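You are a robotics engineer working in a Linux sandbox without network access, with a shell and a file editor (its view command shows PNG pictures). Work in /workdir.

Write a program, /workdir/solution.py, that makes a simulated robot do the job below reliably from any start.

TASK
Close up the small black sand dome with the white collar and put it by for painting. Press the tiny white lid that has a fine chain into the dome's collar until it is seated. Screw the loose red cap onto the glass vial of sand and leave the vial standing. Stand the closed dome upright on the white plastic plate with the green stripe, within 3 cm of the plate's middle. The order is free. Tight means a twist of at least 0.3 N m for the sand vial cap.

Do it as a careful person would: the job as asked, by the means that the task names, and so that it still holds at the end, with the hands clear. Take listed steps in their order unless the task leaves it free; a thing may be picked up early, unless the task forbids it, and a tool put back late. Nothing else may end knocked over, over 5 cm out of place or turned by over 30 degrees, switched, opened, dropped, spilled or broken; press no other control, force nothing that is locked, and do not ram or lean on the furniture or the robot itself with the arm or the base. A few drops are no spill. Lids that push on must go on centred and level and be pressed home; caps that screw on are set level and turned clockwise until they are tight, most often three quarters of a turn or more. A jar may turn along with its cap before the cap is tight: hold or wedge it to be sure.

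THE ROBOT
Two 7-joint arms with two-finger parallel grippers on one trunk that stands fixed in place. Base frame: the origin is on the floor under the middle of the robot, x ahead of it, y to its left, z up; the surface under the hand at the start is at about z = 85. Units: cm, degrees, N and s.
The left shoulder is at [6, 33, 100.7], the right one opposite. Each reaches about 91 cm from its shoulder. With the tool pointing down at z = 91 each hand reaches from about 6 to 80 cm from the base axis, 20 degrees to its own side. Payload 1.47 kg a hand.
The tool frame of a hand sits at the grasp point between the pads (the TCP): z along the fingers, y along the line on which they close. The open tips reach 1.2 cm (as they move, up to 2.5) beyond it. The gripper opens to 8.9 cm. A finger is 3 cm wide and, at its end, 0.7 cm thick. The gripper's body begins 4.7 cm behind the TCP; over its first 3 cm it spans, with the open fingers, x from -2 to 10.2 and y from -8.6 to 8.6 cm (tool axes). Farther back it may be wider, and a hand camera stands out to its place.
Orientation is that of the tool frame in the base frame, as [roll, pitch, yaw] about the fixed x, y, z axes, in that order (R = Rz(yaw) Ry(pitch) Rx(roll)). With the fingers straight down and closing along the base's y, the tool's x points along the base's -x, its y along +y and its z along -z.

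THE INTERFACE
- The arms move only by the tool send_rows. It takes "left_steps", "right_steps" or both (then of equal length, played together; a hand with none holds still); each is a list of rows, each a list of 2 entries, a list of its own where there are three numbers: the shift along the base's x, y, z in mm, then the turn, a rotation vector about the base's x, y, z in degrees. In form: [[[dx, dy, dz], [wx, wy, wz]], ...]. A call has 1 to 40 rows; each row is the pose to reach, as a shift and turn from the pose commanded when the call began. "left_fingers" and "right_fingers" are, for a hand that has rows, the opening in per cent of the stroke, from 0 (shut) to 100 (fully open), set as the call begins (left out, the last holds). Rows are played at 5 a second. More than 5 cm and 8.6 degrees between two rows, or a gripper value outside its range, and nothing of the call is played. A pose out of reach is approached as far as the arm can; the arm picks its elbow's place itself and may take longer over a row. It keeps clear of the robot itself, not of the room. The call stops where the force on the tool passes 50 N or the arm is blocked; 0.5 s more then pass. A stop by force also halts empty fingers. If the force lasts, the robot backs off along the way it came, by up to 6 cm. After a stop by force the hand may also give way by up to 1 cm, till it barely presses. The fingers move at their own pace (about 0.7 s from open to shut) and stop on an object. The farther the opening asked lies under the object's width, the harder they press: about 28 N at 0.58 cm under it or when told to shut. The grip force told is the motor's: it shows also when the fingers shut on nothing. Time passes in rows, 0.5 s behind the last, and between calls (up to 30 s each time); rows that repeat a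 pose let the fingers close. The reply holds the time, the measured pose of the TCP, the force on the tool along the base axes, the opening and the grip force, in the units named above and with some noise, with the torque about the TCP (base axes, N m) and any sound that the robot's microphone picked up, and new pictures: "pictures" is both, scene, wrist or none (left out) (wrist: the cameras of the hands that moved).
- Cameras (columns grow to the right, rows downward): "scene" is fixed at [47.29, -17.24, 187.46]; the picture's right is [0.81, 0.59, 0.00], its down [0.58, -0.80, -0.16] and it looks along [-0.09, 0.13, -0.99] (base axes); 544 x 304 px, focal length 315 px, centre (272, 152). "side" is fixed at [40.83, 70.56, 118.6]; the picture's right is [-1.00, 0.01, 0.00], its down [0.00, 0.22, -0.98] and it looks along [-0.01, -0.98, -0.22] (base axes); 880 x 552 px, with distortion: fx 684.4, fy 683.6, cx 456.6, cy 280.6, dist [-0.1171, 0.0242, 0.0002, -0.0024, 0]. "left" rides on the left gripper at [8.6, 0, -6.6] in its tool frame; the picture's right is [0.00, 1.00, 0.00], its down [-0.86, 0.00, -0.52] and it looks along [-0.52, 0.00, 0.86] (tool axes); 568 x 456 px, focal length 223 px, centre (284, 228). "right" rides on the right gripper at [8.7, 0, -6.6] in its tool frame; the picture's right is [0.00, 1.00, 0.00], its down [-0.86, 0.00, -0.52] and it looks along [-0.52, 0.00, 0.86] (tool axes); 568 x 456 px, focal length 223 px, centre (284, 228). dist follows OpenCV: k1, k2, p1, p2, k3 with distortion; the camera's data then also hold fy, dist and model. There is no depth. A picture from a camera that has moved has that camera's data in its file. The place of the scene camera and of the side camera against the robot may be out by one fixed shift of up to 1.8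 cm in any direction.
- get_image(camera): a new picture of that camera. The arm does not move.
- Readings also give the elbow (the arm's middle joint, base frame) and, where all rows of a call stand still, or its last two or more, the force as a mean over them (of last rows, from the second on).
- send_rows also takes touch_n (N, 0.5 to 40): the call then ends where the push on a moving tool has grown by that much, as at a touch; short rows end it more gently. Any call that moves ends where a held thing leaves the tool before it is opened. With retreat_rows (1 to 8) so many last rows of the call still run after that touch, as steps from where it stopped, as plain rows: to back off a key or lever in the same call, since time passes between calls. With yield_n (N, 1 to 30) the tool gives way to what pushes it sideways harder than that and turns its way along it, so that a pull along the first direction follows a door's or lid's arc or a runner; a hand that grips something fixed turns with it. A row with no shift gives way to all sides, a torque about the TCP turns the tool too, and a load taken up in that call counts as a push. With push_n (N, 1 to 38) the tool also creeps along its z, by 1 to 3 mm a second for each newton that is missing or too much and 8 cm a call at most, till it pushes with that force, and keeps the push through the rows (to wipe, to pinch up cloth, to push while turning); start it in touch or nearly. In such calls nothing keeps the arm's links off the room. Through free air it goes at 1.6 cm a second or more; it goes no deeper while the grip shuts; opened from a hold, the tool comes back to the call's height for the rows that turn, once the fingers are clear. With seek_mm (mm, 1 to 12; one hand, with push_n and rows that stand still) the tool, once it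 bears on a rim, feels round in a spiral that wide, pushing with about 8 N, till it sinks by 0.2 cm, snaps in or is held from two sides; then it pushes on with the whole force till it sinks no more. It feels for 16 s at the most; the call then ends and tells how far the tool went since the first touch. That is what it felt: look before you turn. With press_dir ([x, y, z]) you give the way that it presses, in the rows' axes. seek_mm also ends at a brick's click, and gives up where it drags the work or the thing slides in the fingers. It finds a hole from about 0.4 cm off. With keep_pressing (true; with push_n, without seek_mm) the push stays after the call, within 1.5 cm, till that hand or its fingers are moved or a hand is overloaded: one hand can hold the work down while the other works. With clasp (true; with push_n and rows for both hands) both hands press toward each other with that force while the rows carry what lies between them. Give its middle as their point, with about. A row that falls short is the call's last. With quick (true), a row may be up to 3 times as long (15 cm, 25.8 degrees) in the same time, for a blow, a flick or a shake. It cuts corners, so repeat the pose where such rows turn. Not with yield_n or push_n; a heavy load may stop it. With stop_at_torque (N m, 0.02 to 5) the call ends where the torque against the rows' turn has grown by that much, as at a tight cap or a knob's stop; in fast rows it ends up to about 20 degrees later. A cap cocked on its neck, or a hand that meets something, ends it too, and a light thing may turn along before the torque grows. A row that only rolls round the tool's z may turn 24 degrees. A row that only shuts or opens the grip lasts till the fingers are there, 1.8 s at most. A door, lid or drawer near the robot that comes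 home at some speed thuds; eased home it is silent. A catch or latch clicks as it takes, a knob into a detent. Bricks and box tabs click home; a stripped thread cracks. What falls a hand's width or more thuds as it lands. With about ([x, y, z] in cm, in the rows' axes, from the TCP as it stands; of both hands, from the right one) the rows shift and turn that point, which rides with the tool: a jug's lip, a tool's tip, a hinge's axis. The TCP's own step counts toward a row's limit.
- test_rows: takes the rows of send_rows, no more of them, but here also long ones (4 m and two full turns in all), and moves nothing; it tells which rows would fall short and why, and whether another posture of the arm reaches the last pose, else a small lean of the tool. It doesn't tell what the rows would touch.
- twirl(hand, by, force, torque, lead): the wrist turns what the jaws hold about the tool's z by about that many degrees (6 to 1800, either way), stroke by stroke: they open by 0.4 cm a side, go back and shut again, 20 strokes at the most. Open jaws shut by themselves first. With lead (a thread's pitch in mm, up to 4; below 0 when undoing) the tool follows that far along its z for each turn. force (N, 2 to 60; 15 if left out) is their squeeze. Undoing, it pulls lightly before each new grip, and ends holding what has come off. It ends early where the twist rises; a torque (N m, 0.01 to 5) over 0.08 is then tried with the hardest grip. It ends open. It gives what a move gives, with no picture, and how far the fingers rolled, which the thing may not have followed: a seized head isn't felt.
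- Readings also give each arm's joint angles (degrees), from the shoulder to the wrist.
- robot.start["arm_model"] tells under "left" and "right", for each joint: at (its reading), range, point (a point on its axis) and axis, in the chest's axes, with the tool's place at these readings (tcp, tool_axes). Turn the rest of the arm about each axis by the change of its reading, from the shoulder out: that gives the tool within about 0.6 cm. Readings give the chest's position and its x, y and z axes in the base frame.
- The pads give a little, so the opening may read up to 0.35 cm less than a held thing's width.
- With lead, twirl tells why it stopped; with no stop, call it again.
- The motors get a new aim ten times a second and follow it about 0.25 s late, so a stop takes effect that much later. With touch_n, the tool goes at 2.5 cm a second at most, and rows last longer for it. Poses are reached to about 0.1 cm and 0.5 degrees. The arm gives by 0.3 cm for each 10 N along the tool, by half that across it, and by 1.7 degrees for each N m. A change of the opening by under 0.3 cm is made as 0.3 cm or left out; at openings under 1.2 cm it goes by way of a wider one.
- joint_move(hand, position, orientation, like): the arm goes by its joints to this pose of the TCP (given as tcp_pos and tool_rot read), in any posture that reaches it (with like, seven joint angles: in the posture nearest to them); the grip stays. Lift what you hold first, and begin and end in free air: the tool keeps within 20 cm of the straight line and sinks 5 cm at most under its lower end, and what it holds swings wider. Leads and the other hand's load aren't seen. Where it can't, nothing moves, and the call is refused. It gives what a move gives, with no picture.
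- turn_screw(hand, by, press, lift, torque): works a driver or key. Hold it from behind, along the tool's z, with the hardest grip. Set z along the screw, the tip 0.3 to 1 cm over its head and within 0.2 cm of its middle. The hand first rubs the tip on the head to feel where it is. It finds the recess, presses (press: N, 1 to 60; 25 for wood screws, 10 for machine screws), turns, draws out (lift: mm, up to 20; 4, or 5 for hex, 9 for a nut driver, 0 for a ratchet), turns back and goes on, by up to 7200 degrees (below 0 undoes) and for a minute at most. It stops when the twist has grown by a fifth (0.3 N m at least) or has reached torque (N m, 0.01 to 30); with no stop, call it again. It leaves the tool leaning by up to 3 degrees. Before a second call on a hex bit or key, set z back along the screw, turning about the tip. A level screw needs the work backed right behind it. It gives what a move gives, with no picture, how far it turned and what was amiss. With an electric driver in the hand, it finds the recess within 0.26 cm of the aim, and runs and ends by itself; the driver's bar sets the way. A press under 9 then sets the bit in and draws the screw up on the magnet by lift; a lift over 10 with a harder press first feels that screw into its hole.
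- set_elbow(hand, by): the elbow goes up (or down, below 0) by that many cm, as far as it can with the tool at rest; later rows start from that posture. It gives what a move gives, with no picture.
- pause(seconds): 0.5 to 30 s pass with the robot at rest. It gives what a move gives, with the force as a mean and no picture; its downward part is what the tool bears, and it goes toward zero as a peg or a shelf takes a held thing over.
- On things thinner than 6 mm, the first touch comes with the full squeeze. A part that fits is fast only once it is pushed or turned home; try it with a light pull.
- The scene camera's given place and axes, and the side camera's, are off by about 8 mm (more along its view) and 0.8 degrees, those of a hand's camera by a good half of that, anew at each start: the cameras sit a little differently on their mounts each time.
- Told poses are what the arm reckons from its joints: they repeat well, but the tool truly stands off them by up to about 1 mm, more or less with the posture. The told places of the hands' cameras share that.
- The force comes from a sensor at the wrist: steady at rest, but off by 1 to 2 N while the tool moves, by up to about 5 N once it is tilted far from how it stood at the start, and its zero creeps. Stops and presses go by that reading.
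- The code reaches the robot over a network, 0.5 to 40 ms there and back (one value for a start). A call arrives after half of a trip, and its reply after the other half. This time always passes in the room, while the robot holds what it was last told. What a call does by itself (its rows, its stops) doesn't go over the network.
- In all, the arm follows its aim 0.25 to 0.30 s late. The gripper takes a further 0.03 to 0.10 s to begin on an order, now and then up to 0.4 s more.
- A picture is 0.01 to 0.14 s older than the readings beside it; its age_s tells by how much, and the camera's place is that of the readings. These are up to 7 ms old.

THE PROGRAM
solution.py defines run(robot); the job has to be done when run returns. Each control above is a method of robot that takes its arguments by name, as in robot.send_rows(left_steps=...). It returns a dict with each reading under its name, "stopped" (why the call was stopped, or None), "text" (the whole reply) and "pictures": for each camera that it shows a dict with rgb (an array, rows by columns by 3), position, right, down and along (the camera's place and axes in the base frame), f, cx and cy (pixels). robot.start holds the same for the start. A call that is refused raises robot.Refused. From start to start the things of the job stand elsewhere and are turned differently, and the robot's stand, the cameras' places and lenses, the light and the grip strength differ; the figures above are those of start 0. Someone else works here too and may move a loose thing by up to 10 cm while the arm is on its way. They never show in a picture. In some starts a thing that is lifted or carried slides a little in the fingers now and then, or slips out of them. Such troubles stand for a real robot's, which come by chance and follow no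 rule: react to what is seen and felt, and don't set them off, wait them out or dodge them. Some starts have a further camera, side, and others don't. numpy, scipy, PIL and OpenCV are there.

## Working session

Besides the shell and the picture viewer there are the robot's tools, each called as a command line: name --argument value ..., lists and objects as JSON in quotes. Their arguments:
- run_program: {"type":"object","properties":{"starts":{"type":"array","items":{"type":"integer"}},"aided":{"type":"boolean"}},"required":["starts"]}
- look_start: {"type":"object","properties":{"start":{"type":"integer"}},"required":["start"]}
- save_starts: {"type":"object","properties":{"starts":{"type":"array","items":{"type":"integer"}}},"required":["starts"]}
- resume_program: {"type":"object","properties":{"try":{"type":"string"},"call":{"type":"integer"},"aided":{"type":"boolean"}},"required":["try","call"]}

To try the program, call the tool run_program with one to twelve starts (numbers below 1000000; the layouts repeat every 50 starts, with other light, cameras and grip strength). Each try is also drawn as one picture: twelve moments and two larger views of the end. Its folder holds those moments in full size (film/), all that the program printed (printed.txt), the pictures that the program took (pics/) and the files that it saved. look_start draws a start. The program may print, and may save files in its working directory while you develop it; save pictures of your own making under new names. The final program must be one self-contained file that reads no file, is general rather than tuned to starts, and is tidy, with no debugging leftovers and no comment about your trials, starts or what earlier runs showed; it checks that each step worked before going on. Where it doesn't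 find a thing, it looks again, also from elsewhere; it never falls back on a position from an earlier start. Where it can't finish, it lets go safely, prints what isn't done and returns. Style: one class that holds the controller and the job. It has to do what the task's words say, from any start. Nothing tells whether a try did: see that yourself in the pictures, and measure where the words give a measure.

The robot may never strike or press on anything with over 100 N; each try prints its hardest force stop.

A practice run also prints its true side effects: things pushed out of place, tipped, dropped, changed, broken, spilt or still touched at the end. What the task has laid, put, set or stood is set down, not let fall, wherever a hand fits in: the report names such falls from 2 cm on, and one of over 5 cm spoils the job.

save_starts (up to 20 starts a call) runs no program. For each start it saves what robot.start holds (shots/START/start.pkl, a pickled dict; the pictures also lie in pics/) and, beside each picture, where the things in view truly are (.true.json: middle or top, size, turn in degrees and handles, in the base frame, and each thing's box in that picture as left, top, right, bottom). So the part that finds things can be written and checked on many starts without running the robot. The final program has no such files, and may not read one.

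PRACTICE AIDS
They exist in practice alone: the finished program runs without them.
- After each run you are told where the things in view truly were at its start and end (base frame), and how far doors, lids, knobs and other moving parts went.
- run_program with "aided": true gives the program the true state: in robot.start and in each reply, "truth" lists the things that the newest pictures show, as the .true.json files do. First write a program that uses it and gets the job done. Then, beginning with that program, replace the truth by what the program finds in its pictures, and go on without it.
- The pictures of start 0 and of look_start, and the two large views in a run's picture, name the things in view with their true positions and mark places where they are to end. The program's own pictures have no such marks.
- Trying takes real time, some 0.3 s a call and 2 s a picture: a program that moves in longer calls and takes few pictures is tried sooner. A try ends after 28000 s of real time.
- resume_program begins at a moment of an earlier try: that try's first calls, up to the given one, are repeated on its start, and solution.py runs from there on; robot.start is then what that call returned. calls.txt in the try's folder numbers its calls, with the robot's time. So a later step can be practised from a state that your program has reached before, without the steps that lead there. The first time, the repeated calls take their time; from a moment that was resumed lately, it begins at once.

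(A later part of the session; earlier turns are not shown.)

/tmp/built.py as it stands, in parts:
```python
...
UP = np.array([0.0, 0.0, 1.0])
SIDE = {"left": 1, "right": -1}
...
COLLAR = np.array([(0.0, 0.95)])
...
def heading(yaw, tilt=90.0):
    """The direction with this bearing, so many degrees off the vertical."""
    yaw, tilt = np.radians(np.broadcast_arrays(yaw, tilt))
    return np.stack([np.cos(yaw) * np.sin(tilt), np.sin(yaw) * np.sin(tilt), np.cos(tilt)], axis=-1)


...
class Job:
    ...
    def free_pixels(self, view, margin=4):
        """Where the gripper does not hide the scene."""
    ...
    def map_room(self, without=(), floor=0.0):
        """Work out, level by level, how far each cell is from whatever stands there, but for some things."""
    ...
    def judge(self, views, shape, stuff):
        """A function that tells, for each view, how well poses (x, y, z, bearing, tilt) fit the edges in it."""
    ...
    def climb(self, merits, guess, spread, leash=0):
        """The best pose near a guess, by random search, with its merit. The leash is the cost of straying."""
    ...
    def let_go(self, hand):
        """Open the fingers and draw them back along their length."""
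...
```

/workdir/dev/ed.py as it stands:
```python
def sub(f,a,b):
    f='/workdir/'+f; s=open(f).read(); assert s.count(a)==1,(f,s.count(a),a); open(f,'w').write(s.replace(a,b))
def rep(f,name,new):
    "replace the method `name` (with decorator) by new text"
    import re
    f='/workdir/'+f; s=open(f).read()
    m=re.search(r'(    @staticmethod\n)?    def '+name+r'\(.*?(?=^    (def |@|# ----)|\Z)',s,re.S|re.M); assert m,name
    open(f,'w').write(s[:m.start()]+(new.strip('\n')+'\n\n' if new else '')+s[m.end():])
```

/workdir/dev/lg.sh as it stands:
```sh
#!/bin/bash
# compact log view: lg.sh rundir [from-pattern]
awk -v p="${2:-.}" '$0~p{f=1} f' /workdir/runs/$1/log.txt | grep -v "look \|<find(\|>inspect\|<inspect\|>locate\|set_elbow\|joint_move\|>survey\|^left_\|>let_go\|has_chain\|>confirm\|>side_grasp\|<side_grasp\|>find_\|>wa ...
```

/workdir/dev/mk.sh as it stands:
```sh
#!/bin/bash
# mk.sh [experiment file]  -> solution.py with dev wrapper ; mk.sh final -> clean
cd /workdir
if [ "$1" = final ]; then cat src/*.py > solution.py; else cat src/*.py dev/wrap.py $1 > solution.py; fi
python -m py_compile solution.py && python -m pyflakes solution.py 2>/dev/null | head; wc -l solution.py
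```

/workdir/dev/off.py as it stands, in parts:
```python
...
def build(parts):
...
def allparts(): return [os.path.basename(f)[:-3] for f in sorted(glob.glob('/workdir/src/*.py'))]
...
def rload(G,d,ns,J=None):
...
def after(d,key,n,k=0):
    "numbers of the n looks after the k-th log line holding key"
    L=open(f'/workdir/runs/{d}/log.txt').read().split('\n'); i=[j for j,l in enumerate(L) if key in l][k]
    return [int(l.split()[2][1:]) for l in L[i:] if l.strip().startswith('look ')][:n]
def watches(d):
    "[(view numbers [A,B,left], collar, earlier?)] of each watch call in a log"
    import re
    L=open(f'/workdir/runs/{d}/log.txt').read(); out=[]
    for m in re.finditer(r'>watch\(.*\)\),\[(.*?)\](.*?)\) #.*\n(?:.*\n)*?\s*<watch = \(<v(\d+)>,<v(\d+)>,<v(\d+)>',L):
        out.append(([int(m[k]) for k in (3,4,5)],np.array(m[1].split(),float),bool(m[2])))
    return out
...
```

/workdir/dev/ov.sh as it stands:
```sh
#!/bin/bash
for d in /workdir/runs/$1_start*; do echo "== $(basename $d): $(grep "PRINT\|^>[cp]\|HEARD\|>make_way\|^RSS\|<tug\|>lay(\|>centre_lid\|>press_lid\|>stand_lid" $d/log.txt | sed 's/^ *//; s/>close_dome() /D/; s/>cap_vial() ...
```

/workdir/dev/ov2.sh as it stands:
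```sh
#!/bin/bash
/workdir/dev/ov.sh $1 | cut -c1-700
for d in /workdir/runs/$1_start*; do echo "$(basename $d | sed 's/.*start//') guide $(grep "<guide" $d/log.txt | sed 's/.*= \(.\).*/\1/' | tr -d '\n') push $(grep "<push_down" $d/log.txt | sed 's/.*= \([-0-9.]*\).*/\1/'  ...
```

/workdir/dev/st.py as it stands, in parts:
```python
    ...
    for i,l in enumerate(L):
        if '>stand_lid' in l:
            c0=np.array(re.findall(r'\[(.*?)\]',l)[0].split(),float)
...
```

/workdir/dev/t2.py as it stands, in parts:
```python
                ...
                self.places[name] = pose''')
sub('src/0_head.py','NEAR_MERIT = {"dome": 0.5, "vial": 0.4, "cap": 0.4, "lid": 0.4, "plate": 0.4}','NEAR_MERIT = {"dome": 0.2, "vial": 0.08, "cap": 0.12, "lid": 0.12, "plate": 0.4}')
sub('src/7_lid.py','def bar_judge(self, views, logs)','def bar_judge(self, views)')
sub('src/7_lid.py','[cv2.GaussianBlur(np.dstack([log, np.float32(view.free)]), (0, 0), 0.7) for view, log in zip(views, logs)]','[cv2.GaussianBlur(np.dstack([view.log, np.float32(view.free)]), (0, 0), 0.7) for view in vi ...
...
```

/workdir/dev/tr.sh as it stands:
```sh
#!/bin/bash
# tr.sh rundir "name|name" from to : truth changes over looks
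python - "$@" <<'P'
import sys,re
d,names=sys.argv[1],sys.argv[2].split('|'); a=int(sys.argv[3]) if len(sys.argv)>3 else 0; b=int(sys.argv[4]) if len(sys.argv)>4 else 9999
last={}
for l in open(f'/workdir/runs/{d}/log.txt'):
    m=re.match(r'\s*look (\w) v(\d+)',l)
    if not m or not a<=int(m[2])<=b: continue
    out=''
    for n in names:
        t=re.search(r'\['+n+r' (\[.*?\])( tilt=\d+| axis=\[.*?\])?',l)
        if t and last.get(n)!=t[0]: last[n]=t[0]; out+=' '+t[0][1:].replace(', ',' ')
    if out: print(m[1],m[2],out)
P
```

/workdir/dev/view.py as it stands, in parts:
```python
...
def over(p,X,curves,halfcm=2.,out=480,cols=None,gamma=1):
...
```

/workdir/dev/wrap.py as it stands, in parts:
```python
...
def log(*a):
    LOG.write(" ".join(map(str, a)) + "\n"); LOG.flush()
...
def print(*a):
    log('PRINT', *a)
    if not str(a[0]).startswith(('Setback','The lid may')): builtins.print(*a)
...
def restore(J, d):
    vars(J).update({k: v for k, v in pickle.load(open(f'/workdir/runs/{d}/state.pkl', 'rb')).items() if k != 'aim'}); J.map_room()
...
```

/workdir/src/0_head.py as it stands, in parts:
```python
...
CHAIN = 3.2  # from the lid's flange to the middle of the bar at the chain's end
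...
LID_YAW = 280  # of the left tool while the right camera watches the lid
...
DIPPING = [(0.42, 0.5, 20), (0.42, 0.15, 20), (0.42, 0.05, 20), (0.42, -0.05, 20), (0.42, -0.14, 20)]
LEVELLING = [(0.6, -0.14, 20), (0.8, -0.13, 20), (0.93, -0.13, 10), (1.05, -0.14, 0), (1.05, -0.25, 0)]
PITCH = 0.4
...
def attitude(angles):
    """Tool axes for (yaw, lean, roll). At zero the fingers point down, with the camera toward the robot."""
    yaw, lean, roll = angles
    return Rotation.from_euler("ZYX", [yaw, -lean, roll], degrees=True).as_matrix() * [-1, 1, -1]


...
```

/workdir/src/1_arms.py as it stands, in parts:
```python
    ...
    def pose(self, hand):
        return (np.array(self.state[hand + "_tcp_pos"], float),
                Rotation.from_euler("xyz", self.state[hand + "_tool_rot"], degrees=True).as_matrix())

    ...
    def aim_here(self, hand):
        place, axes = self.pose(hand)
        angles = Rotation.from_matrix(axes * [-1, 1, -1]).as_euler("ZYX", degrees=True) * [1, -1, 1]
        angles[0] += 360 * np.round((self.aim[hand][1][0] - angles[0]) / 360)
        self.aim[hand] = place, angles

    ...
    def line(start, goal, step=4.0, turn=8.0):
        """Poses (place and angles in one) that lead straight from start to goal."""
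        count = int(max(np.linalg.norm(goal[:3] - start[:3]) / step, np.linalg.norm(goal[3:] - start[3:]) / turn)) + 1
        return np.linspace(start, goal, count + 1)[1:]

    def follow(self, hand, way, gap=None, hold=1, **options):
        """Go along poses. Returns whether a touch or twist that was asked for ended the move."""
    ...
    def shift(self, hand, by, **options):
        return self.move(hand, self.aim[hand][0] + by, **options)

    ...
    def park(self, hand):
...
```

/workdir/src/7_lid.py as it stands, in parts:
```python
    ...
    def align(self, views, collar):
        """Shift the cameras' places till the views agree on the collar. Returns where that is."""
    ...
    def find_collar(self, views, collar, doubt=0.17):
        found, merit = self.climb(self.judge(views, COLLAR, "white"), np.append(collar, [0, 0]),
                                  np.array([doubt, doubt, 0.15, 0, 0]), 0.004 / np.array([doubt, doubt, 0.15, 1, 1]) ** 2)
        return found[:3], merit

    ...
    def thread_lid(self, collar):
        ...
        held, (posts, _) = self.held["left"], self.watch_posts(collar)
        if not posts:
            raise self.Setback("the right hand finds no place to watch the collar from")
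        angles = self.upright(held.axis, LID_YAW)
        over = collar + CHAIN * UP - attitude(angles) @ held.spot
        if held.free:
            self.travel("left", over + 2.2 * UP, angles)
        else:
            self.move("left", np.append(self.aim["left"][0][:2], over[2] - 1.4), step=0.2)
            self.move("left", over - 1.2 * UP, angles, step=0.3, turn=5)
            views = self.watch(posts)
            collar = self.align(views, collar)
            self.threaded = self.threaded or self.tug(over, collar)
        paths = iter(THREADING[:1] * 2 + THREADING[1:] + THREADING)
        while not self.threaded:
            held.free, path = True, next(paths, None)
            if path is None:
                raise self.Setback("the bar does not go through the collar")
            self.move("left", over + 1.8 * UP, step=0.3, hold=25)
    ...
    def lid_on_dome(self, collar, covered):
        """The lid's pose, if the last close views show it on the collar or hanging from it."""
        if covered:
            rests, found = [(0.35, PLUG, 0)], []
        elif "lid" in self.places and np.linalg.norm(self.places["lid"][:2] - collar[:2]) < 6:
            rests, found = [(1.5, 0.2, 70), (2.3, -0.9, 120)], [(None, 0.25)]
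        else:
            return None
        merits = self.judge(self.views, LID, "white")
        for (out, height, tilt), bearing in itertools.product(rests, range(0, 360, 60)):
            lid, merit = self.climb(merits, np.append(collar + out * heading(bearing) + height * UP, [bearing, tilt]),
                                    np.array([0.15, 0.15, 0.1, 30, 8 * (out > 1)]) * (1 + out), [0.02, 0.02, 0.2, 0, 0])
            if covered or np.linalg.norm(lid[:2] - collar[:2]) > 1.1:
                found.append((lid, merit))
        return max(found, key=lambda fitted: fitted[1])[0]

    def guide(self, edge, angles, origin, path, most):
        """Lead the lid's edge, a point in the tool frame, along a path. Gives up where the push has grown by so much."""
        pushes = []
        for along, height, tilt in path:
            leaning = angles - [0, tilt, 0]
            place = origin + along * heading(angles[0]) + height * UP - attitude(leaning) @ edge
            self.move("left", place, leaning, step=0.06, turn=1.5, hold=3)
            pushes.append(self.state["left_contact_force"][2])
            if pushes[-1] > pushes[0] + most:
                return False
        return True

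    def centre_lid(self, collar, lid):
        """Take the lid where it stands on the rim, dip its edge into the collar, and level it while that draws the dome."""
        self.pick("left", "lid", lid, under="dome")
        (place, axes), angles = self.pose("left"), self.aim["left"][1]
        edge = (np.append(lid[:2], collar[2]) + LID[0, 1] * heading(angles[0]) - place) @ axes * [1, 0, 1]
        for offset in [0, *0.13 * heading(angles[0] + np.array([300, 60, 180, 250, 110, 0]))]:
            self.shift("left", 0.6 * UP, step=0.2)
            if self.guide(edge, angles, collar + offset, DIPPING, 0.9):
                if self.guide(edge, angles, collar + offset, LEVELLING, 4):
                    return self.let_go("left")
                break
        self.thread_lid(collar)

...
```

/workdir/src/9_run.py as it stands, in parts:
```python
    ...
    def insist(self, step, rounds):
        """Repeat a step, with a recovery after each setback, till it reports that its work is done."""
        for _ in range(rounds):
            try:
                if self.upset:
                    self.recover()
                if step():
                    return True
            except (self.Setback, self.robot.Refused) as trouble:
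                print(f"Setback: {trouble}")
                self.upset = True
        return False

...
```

```bash
cd /workdir/dev; cat > t.py <<'EOF'
from off import *
import re
G=build(allparts()); COLLAR=G['COLLAR']
f=lambda x: np.array(re.findall(r'\[(.*?)\]',x)[0].replace(',',' ').split(),float)
for d in sorted(glob.glob('/workdir/runs/059_start*')+glob.glob('/workdir/runs/058_start11[1257]')):
    L=open(d+'/log.txt').read().split('\n'); d=d.split('/')[-1]
    i=[k for k,l in enumerate(L) if '>stand_lid' in l][0]; a=[k for k,l in enumerate(L[:i]) if '>align' in l][-1]
    n1=[int(x) for x in re.findall(r'<v(\d+)>',L[a])]; n2=[int(x) for x in re.findall(r'<v(\d+)>',L[i])]; c0=f(L[i]); c1=f([x for x in L[i:] if '<locate' in x][0])[:3]
    J,V=rload(G,d,n1+n2)
    for v in V: v.free=J.free_pixels(v,1)
    J.align(V[:3],c0)
    for v,w in zip(V[:3],V[3:]): w.drift=v.drift
    r=[J.find_collar(V[3:],c0)]
    for views,doubt in ((V[3:],0.17),(V[3:5],0.17),(V[3:],0.3)):
        x,m=J.climb(J.judge(views, COLLAR, "white"), np.append(c0, [0, 0]), np.array([doubt, doubt, 0, 0, 0]), 0.004 / np.array([doubt, doubt, 0.15, 1, 1]) ** 2); r.append((x[:3],m))
    print(d,'moved',(c1-c0)[:2],'err',' '.join(f'{(x-[*c1[:2],c0[2]])} {m:.2f}' for x,m in r))
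EOF
python t.py | sed 's/  */ /g'
```

```text
058_start111 moved [0. 0.11] err [-0.03 0.04 0.05] 0.36 [-0.05 0.06 0. ] 0.34 [-0.05 0.1 0. ] 0.47 [-0.05 0.06 0. ] 0.35
058_start112 moved [0.04 0.11] err [-0.03 -0.04 0.02] 0.48 [-0.03 -0.03 0. ] 0.47 [-0.04 -0.01 0. ] 0.55 [-0.03 -0.03 0. ] 0.47
058_start115 moved [ 0.02 -0.1 ] err [ 0.03 -0.07 0.04] 0.47 [ 0.03 -0.05 0. ] 0.44 [ 0.04 -0.02 0. ] 0.57 [ 0.03 -0.05 0. ] 0.44
058_start117 moved [ 0.15 -0.07] err [-0. -0.03 0.06] 0.46 [-0.01 0. 0. ] 0.40 [-0.02 0.04 0. ] 0.54 [-0.01 0. 0. ] 0.40
059_start111 moved [-0.07 0.25] err [-0. 0.01 0.03] 0.33 [-0.01 0.04 0. ] 0.33 [-0. 0.06 0. ] 0.44 [-0. 0.04 0. ] 0.33
059_start112 moved [-0.02 0. ] err [-0.02 -0.07 0.04] 0.45 [-0.01 -0.05 0. ] 0.42 [-0.02 -0.02 0. ] 0.53 [-0.01 -0.05 0. ] 0.42
059_start115 moved [-0.1 -0.07] err [ 0.02 -0.01 0.01] 0.38 [ 0.02 -0.01 -0. ] 0.38 [ 0.01 -0.01 -0. ] 0.48 [ 0.02 -0.01 -0. ] 0.38
059_start117 moved [0.03 0.03] err [ 0.02 -0.13 0.05] 0.46 [ 0.02 -0.12 0. ] 0.42 [ 0. -0.06 0. ] 0.54 [ 0.02 -0.12 0. ] 0.42
059_start118 moved [-0.04 0. ] err [-0.05 -0.08 0.07] 0.47 [-0.03 -0.1 0. ] 0.43 [-0.05 -0.04 0. ] 0.54 [-0.03 -0.1 0. ] 0.43
059_start119 moved [-0.01 -0.07] err [-0.03 -0.09 0.02] 0.43 [-0.03 -0.09 0. ] 0.42 [-0.03 -0.05 0. ] 0.49 [-0.03 -0.09 0. ] 0.43
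059_start120 moved [-0.06 -0.13] err [-0.02 -0.01 0.03] 0.41 [-0.01 -0. 0. ] 0.40 [-0.01 0.02 0. ] 0.51 [-0.02 -0. 0. ] 0.40
059_start121 moved [ 0.16 -0.03] err [-0.01 -0.12 0.05] 0.41 [-0.01 -0.12 -0. ] 0.36 [-0.01 -0.06 -0. ] 0.47 [-0.01 -0.12 -0. ] 0.37
```

```bash
cd /workdir/dev; cat > t.py <<'EOF'
from ed import *
sub('src/7_lid.py','DIPPING, 0.9)','DIPPING, 1.5)')
sub('src/9_run.py','except (self.Setback, self.robot.Refused) as trouble:','except (self.Setback, self.robot.Refused, LookupError, ValueError, cv2.error) as trouble:')
EOF
python t.py; cat > e29.py <<'EOF'

def main(J):
    restore(J,'059_start118'); J.rim=89.39; J.places={'dome':np.array([40.3,7.2,89.39,0,0])}; J.map_room()
    J.shift('left', 1.3*heading(WAY)-0.3*UP, step=0.15)
    J.let_go('left'); J.park('right'); J.park('left')
    J.insist(J.take_stock,2); J.places['lid']=np.array([40.3,7.2,91,0,0]); J.threaded=True
    J.insist(J.close_dome, 7); J.insist(J.stand_clear, 2)
WAY=100
EOF
cd ..; dev/mk.sh dev/e29.py; grep -n ">stand_lid" runs/059_start118/log.txt
```

```text
1414 solution.py
103:    >stand_lid((<v77>,<v79>,<v80>),[40.3   7.13 89.39]) #80 t=236
```

resume_program --try "059_start118" --call 80 --aided true

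```text
start 118: the program ran to its end; ended at 254 s after 6 calls; force stops 0; side effects: none; picture: runs/060_start118/film.png
truly, at the start (base frame, cm): sand dome middle [40.3, 7.2, 87.2], turned -152.0 degrees; sand vial middle [56.3, -30.1, 88.3], turned -57.0 degrees; styrene plate middle [43.5, -34.0, 85.2], turned -87.0 degrees; brass wire offcut middle [61.0, -3.5, 85.2], turned -88.0 degrees; sand vial cap middle [56.0, -23.0, 85.5], turned -90.0 degrees; pin vice middle [61.7, -15.3, 85.4], turned 84.0 degrees; ruled memo pad middle [69.7, 13.5, 85.2], turned -128.0 degrees; steam dome middle [74.4, 10.6, 89.4], turned -124.0 degrees; lid chain toggle middle [71.9, 15.4, 85.6], turned to -9.2 degrees (shut 0.0, open 110.0); red marking pen middle [68.7, 22.6, 85.3], turned 136.0 degrees; needle file middle [61.7, 33.5, 85.1], turned -86.0 degrees; chained dome lid middle [73.6, 16.3, 86.0], turned 19.0 degrees; fine paint brush middle [64.9, -27.4, 85.3], turned 82.0 degrees; small parts bag middle [72.4, 21.4, 85.2]; glue cap middle [77.2, 18.7, 92.0], turned -78.0 degrees
truly, at the end (base frame, cm): sand dome middle [40.2, 7.1, 87.2], turned -149.0 degrees; sand vial middle [56.3, -30.1, 88.3], turned -57.0 degrees; styrene plate middle [43.5, -34.0, 85.2], turned -87.0 degrees; chained dome lid middle [40.1, 9.0, 89.5], turned -161.0 degrees; lid chain toggle middle [40.2, 7.6, 87.8], turned to -42.8 degrees (shut 0.0, open 110.0); needle file middle [61.7, 33.5, 85.1], turned -86.0 degrees; silicone lid mould middle [68.0, 35.0, 86.6], turned -90.0 degrees; sand vial cap middle [56.0, -23.0, 85.5], turned -90.0 degrees; red marking pen middle [68.7, 22.6, 85.3], turned 136.0 degrees; sanding block middle [66.0, -45.0,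 86.5], turned -82.0 degrees; fine paint brush middle [64.9, -27.4, 85.3], turned 82.0 degrees; small parts bag middle [72.4, 21.4, 85.2]
truly, parts that move: lid chain toggle turns from 0 (shut) to 110 (open) degrees: -9.2 at the start, -42.8 to 23 on the way, -42.8 at the end; leading wheels turns from 0 (shut) to 360 (open) degrees: -0 at the start, -0 to -0 on the way, -0 at the end; parts box lid turns from 0 (shut) to 105 (open) degrees: -0 at the start, -0 to -0 on the way, -0 at the end
<run_path>.Job.Setback: the left hand fell short
```

```bash
cd /workdir; dev/ov2.sh 060 | cut -c1-430; dev/tr.sh 060_start118 "dome|lid" | cut -c1-100 | head -30; dev/lg.sh 060_start118 ">close_dome" 150 | grep -v "choose(right\|dome_hind\|watch_posts\|unwind\|<close\|g 0.0\|climb" | head -40
```

```text
== 060_start118: <run_path>.Job.!the left hand fell short RSS 185 CPU 1.138137999 
118 guide  push  rim  T 85.06  
```

```bash
cd /workdir; cut -c1-260 runs/060_start118/log.txt | head -30; tail -12 solution.py
```

```text
>let_go(left) #1 t=240
mv l #6 [34.95, 31.0, 108.09] [83.  1. -0.] F [-0.3, -0.2, 0.3] Tz 0.0 g 2.48 0.0  [-135 -102   20  118   54  154  175] [ 32.   40.  113.1  90.    0.    0. ] clock: 253.9
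left_tcp_pos: [34.95, 31.0, 108.09]
left_tool_rot: [-179.6, 0.7, -96.8]
left_contact_force: [-0.3, -0.2, 0.3]
left_ft_torque: [0.04, -0.06, 0.0]
left_finger_gap: 2.48
left_finger_force: 0
Traceback (most recent call last):
  File "solution.py", line 1393, in run
    try: main(J)
         ~~~~^^^
  File "solution.py", line 1411, in main
    J.let_go('left'); J.park('right'); J.park('left')
                                       ~~~~~~^^^^^^^^
  File "solution.py", line 221, in park
    self.travel(hand, place, angles)
    ~~~~~~~~~~~^^^^^^^^^^^^^^^^^^^^^
  File "solution.py", line 486, in travel
    self.follow(hand, self.route(hand, start, goal, z, bend, step), gap)
    ~~~~~~~~~~~^^^^^^^^^^^^^^^^^^^^^^^^^^^^^^^^^^^^^^^^^^^^^^^^^^^^^^^^^
  File "solution.py", line 1373, in move
    try: r = _move(self, hand, *a, **k); return r
             ~~~~~^^^^^^^^^^^^^^^^^^^^^
  File "solution.py", line 155, in follow
    raise self.Setback(f"the {hand} hand fell short")
<run_path>.Job.Setback: the left hand fell short

PRINT <run_path>.Job.Setback: the left hand fell short
RSS 185 CPU 1.138137999
def restore(J, d):
    vars(J).update({k: v for k, v in pickle.load(open(f'/workdir/runs/{d}/state.pkl', 'rb')).items() if k != 'aim'}); J.map_room()
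def zf(J, h='left'):
    S = J.state; return f"{np.array(S[h + '_tcp_pos'])} F{np.array(S.get(h + '_mean force', S[h + '_contact_force']))} g{S[h + '_finger_gap']}"

def main(J):
    restore(J,'059_start118'); J.rim=89.39; J.places={'dome':np.array([40.3,7.2,89.39,0,0])}; J.map_room()
    J.shift('left', 1.3*heading(WAY)-0.3*UP, step=0.15)
    J.let_go('left'); J.park('right'); J.park('left')
    J.insist(J.take_stock,2); J.places['lid']=np.array([40.3,7.2,91,0,0]); J.threaded=True
    J.insist(J.close_dome, 7); J.insist(J.stand_clear, 2)
WAY=100
```

```bash
cd /workdir/dev; python - <<'EOF'
from ed import *
sub('dev/wrap.py',"if k != 'aim'}); J.map_room()","""if k != 'aim'}); J.map_room()
    for h in SIDE:
        J.aim[h] = None, np.array([160. * SIDE[h], 0, 0]); J.aim_here(h)""")
EOF
cd ..; dev/mk.sh dev/e29.py
```

```text
1416 solution.py
```

resume_program --try "059_start118" --call 80 --aided true

```text
start 118: the program ran to its end; ended at 531 s after 110 calls; force stops 0; side effects: none; picture: runs/061_start118/film.png
truly, at the start (base frame, cm): sand dome middle [40.3, 7.2, 87.2], turned -152.0 degrees; sand vial middle [56.3, -30.1, 88.3], turned -57.0 degrees; styrene plate middle [43.5, -34.0, 85.2], turned -87.0 degrees; brass wire offcut middle [61.0, -3.5, 85.2], turned -88.0 degrees; sand vial cap middle [56.0, -23.0, 85.5], turned -90.0 degrees; pin vice middle [61.7, -15.3, 85.4], turned 84.0 degrees; ruled memo pad middle [69.7, 13.5, 85.2], turned -128.0 degrees; steam dome middle [74.4, 10.6, 89.4], turned -124.0 degrees; lid chain toggle middle [71.9, 15.4, 85.6], turned to -9.2 degrees (shut 0.0, open 110.0); red marking pen middle [68.7, 22.6, 85.3], turned 136.0 degrees; needle file middle [61.7, 33.5, 85.1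], turned -86.0 degrees; chained dome lid middle [73.6, 16.3, 86.0], turned 19.0 degrees; fine paint brush middle [64.9, -27.4, 85.3], turned 82.0 degrees; small parts bag middle [72.4, 21.4, 85.2]; glue cap middle [77.2, 18.7, 92.0], turned -78.0 degrees
truly, at the end (base frame, cm): sand dome middle [40.5, 8.3, 87.2], turned -70.0 degrees; sand vial middle [56.3, -30.1, 88.3], turned -57.0 degrees; styrene plate middle [43.5, -34.0, 85.2], turned -87.0 degrees; sand vial cap middle [56.0, -23.0, 85.5], turned -90.0 degrees; chained dome lid middle [40.5, 8.2, 89.2], turned 97.0 degrees; needle file middle [61.7, 33.5, 85.1], turned -86.0 degrees; sanding block middle [66.0, -45.0, 86.5], turned -82.0 degrees; fine paint brush middle [64.9, -27.4, 85.3], turned 82.0 degrees
truly, parts that move: lid chain toggle turns from 0 (shut) to 110 (open) degrees: -9.2 at the start, -43 to -9.2 on the way, -43 at the end; parts box lid turns from 0 (shut) to 105 (open) degrees: -0 at the start, -0 to -0 on the way, -0 at the end; leading wheels turns from 0 (shut) to 360 (open) degrees: -0 at the start, -0 to -0 on the way, -0 at the end; smokebox door turns from 0 (shut) to 100 (open) degrees: 0 at the start, 0 to 0 on the way, 0 at the end
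```

```bash
cd /workdir; dev/ov2.sh 061 | cut -c1-430; dev/tr.sh 061_start118 "dome|lid" | cut -c1-100 | head -30; dev/lg.sh 061_start118 ">close_dome" 150 | grep -v "choose(right\|dome_hind\|watch_posts\|unwind\|<close\|g 0.0\|climb" | head -40
```

```text
== 061_start118: D#31 !something is in the way of the lid D#46 !the dome is not where it was D#75 press HEARD snap D#98 RSS 272 CPU 63.622710927 
118 guide  push 0.67 0.65  rim  T 85.06 lid [40.5 8.2 89.2] tilt=0 cap [56.0 -23.0 85.5] tilt=0
l 9  dome [40.2 7.1 87.2] tilt=0 lid [40.0 9.0 89.5] tilt=85
l 48  lid [40.0 9.0 89.5] tilt=84
r 65  dome [40.5 8.2 87.2] tilt=0 lid [40.1 7.1 91.2] tilt=1
l 80  lid [40.6 8.2 89.3] tilt=0
l 100  dome [40.5 8.3 87.2] tilt=0 lid [40.5 8.2 89.2] tilt=0
>close_dome() #31 t=318
 <locate = [40.25 7.09 89.38]
 <shows([40.25 7.09 89.38],white) = False
 <lid_on_dome = [40.19 8.84 89.56 294.72 99.16]
 <choose(left,2.50,(([40.25 7.09 92.11],[280 0 0],0))) = ([40.25 7.09 92.11],[280 0 0],0.00)
 >pick(left,lid,[40.19 8.84 89.56 294.72 99.16]) #41 t=361
 <choose(left,1.96,grasps) = ([40.66 7.88 91.4 ],[116. 30. 0.],63.67)
 mv l #44 [40.63, 7.9, 92.32] [116. 30. 0.] F [0.2, 0.1, 1.1] Tz 0.02 g 1.92 0.0 stop 
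 !pick Setback('something is in the way of the lid') #44
 !close_dome Setback('something is in the way of the lid') #44
PRINT Setback: something is in the way of the lid
>recover() #44 t=375
>close_dome() #46 t=379
 <locate = [40.19 7.06 89.38]
 <shows([40.19 7.06 89.38],white) = False
 <lid_on_dome = [39.96 9.1 89.58 106.73 82.83]
 <choose(left,2.50,(([40.19 7.06 92.11],[280 0 0],0))) = ([40.19 7.06 92.11],[280 0 0],0.00)
 >pick(left,lid,[39.96 9.1 89.58 106.73 82.83]) #54 t=395
 <choose(left,1.96,grasps) = ([39.41 10.9 90.58],[107. -62. 0.],1.23)
 mv l #58 [39.44, 10.9, 90.97] [107. -62. 0.] F [0.1, 0.5, 1.3] Tz -0.09 g 1.92 0.0 
 mv l #59 [39.45, 10.87, 90.26] [107. -62. 0.] F [0.0, 0.1, 1.3] Tz -0.06 g 1.92 0.0 
 holds lid True 1.44 17.8
 >thread_lid([40.19 7.06 89.38]) #60 t=415
 >align((<v68>,<v65>,<v69>),[40.19 7.06 89.38]) #69 t=437
 !align Setback('the dome is not where it was') #69
 !thread_lid Setback('the dome is not where it was') #69
 !close_dome Setback('the dome is not where it was') #69
PRINT Setback: the dome is not where it was
>recover() #69 t=437
>close_dome() #75 t=452
 <locate = [40.6 8.12 89.4]
 <shows([40.6 8.12 89.4 ],white) = True
 <lid_on_dome = [40.56 8.03 89.74 335.48 0. ]
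 <choose(left,2.50,(([40.6 8.12 92.11],[280 0 0],0))) = ([40.6 8.12 92.11],[280 0 0],0.00)
 >press_lid([40.6 8.12 89.39]) #88 t=477
 >push_down([40.6 8.12 89.39],12) #88 t=477
 HEARD snap
 <push_down = 0.67
 >push_down([40.6 8.12 89.39],2) #93 t=494
 <push_down = 0.65
```

```bash
cd /workdir/dev; cat > t.py <<'EOF'
from ed import *
rep('src/1_arms.py','move','''
    def move(self, hand, place=None, angles=None, step=4.0, turn=8.0, spot=(0, 0, 0), **options):
        """Bring a spot of the tool frame straight to a place, while the tool turns to these angles."""
        start = np.concatenate(self.aim[hand])
        start[:3] += attitude(start[3:]) @ spot
        goal = np.concatenate([start[:3] if place is None else place, start[3:] if angles is None else angles])
        way = self.line(start, goal, step, turn)
        way[:, :3] -= [attitude(pose[3:]) @ spot for pose in way]
        return self.follow(hand, way, **options)
''')
sub('src/7_lid.py','''            self.move("left", np.append(self.aim["left"][0][:2], over[2] - 1.4), step=0.2)
            self.move("left", over - 1.2 * UP, angles, step=0.3, turn=5)
''','''            self.shift("left", 0.9 * UP, step=0.2)
            for yaw in (self.aim["left"][1][0], LID_YAW):
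                self.move("left", collar + (CHAIN - 1.2) * UP, [yaw, *angles[1:]], step=0.2, turn=5, spot=held.spot)
''')
sub('src/7_lid.py','''            leaning = angles - [0, tilt, 0]
            place = origin + along * heading(angles[0]) + height * UP - attitude(leaning) @ edge
            self.move("left", place, leaning, step=0.06, turn=1.5, hold=3)
''','''            place = origin + along * heading(angles[0]) + height * UP
            self.move("left", place, angles - [0, tilt, 0], step=0.04, turn=1.5, spot=edge, hold=3)
''')
sub('src/7_lid.py','''            if covered or np.linalg.norm(lid[:2] - collar[:2]) > 1.1:
''','''            if covered or heading(lid[3])[:2] @ (lid[:2] - collar[:2]) * np.sign(lid[4]) > 0.9:
''')
sub('src/0_head.py','(0.8, -0.13, 20), (0.93, -0.13, 10), (1.05','(0.8, -0.13, 20), (1.05')
EOF
python t.py; cd ..; sed -i 's/^WAY=100/WAY=20/' dev/e29.py; dev/mk.sh dev/e29.py
```

```text
1420 solution.py
```

resume_program --try "059_start118" --call 80 --aided true

```text
start 118: the program ran to its end; ended at 485 s after 95 calls; force stops 0; side effects: none; picture: runs/062_start118/film.png
truly, at the start (base frame, cm): sand dome middle [40.3, 7.2, 87.2], turned -152.0 degrees; sand vial middle [56.3, -30.1, 88.3], turned -57.0 degrees; styrene plate middle [43.5, -34.0, 85.2], turned -87.0 degrees; brass wire offcut middle [61.0, -3.5, 85.2], turned -88.0 degrees; sand vial cap middle [56.0, -23.0, 85.5], turned -90.0 degrees; pin vice middle [61.7, -15.3, 85.4], turned 84.0 degrees; ruled memo pad middle [69.7, 13.5, 85.2], turned -128.0 degrees; steam dome middle [74.4, 10.6, 89.4], turned -124.0 degrees; lid chain toggle middle [71.9, 15.4, 85.6], turned to -9.2 degrees (shut 0.0, open 110.0); red marking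 pen middle [68.7, 22.6, 85.3], turned 136.0 degrees; needle file middle [61.7, 33.5, 85.1], turned -86.0 degrees; chained dome lid middle [73.6, 16.3, 86.0], turned 19.0 degrees; fine paint brush middle [64.9, -27.4, 85.3], turned 82.0 degrees; small parts bag middle [72.4, 21.4, 85.2]; glue cap middle [77.2, 18.7, 92.0], turned -78.0 degrees
truly, at the end (base frame, cm): sand dome middle [40.3, 7.1, 87.2], turned -149.0 degrees; sand vial middle [56.3, -30.1, 88.3], turned -57.0 degrees; styrene plate middle [43.5, -34.0, 85.2], turned -87.0 degrees; sand vial cap middle [56.0, -23.0, 85.5], turned -90.0 degrees; needle file middle [61.7, 33.5, 85.1], turned -86.0 degrees; chained dome lid middle [40.3, 7.1, 89.2], turned 108.0 degrees; sanding block middle [66.0, -45.0, 86.5], turned -82.0 degrees; fine paint brush middle [64.9, -27.4, 85.3], turned 82.0 degrees
truly, parts that move: lid chain toggle turns from 0 (shut) to 110 (open) degrees: -9.2 at the start, -39.5 to -9.2 on the way, -39.5 at the end; parts box lid turns from 0 (shut) to 105 (open) degrees: -0 at the start, -0 to -0 on the way, -0 at the end; leading wheels turns from 0 (shut) to 360 (open) degrees: -0 at the start, -0 to -0 on the way, -0 at the end; smokebox door turns from 0 (shut) to 100 (open) degrees: 0 at the start, 0 to 0 on the way, 0 at the end
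```

```bash
cd /workdir; dev/ov2.sh 062 | cut -c1-430; dev/tr.sh 062_start118 "dome|lid" | cut -c1-100 | head -30; dev/lg.sh 062_start118 ">close_dome" 150 | grep -v "choose(right\|dome_hind\|watch_posts\|unwind\|<close\|g 0.0\|climb" | head -24
```

```text
== 062_start118: D#31 stand D#67 press HEARD snap D#84 RSS 290 CPU 55.849637451 
118 guide  push 0.65 0.66  rim  T 85.06 lid [40.3 7.1 89.2] tilt=0 cap [56.0 -23.0 85.5] tilt=0
l 9  dome [40.2 7.1 87.2] tilt=0 lid [41.8 8.1 89.4] tilt=75
r 54  lid [40.2 7.1 91.2] tilt=3
l 70  dome [40.3 7.2 87.2] tilt=0 lid [40.3 7.2 89.3] tilt=0
l 86  dome [40.3 7.1 87.2] tilt=0 lid [40.3 7.1 89.2] tilt=0
>close_dome() #31 t=314
 <locate = [40.25 7.09 89.38]
 <shows([40.25 7.09 89.38],white) = False
 <lid_on_dome = [41.98 8.15 89.51 33.22 77.18]
 <choose(left,2.50,(([40.25 7.09 92.11],[280 0 0],0))) = ([40.25 7.09 92.11],[280 0 0],0.00)
 >pick(left,lid,[41.98 8.15 89.51 33.22 77.18]) #41 t=355
 <choose(left,1.96,grasps) = ([43.57 9.15 90.51],[32. -62. 0.],1.38)
 mv l #45 [43.5, 9.13, 90.91] [32. -62. 0.] F [-0.6, 0.6, 1.3] Tz 0.09 g 1.92 0.1 
 mv l #46 [43.55, 9.13, 90.18] [32. -62. 0.] F [-0.6, 0.6, 1.3] Tz 0.08 g 1.92 0.1 
 holds lid True 1.44 18.3
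 >thread_lid([40.25 7.09 89.38]) #47 t=377
 >align((<v57>,<v54>,<v58>),[40.25 7.09 89.38]) #58 t=403
 <align = [40.25 7.09 89.38]
 >stand_lid((<v59>,<v61>,<v62>),[40.25 7.09 89.38]) #62 t=406
 mv l #65 [40.51, 7.97, 92.23] [280. 20. -6.] F [0.2, -0.3, 1.5] Tz -0.04 g 1.44 18.0 stop 
>close_dome() #67 t=416
 <locate = [40.31 7.13 89.36]
 <shows([40.31 7.13 89.36],white) = True
 <lid_on_dome = [40.31 7.14 89.75 32. 0. ]
 <choose(left,2.50,(([40.31 7.13 92.11],[280 0 0],0))) = ([40.31 7.13 92.11],[280 0 0],0.00)
 >press_lid([40.31 7.13 89.39]) #76 t=434
 >push_down([40.31 7.13 89.39],12) #76 t=434
 HEARD snap
 <push_down = 0.65
```

```bash
cd /workdir; ls; ls src dev; wc -l src/*.py; cat dev/mk.sh
```

```text
__pycache__
dev
lst.py
pics
runs
shots
solution.py
src
start0
dev:
ba.py
base.py
e1.py
e10.py
e11.py
e12.py
e13.py
e14.py
e15.py
e16.py
e17.py
e18.py
e19.py
e2.py
e20.py
e21.py
e22.py
e23.py
e24.py
e25.py
e26.py
e27.py
e28.py
e29.py
e3.py
e4.py
e5.py
e6.py
e7.py
e8.py
e9.py
ed.py
geo.py
hm.py
inout.pkl
kin.py
lay.py
lg.sh
lib.py
mk.sh
off.py
ov.sh
ov2.sh
src_bak1
src_bak2
src_bak3
src_bak4
st.py
t.py
t2.py
t3.py
tr.sh
view.py
wrap.py
x11.npy

src:
0_head.py
1_arms.py
2_eyes.py
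3_relief.py
3b_room.py
4_find.py
5_fit.py
6_locate.py
6b_pick.py
7_lid.py
8_vial.py
9_run.py
  111 src/0_head.py
  118 src/1_arms.py
  110 src/2_eyes.py
   55 src/3_relief.py
   99 src/3b_room.py
   79 src/4_find.py
   52 src/5_fit.py
  121 src/6_locate.py
  144 src/6b_pick.py
  266 src/7_lid.py
  110 src/8_vial.py
   51 src/9_run.py
 1316 total
#!/bin/bash
# mk.sh [experiment file]  -> solution.py with dev wrapper ; mk.sh final -> clean
cd /workdir
if [ "$1" = final ]; then cat src/*.py > solution.py; else cat src/*.py dev/wrap.py $1 > solution.py; fi
python -m py_compile solution.py && python -m pyflakes solution.py 2>/dev/null | head; wc -l solution.py
```

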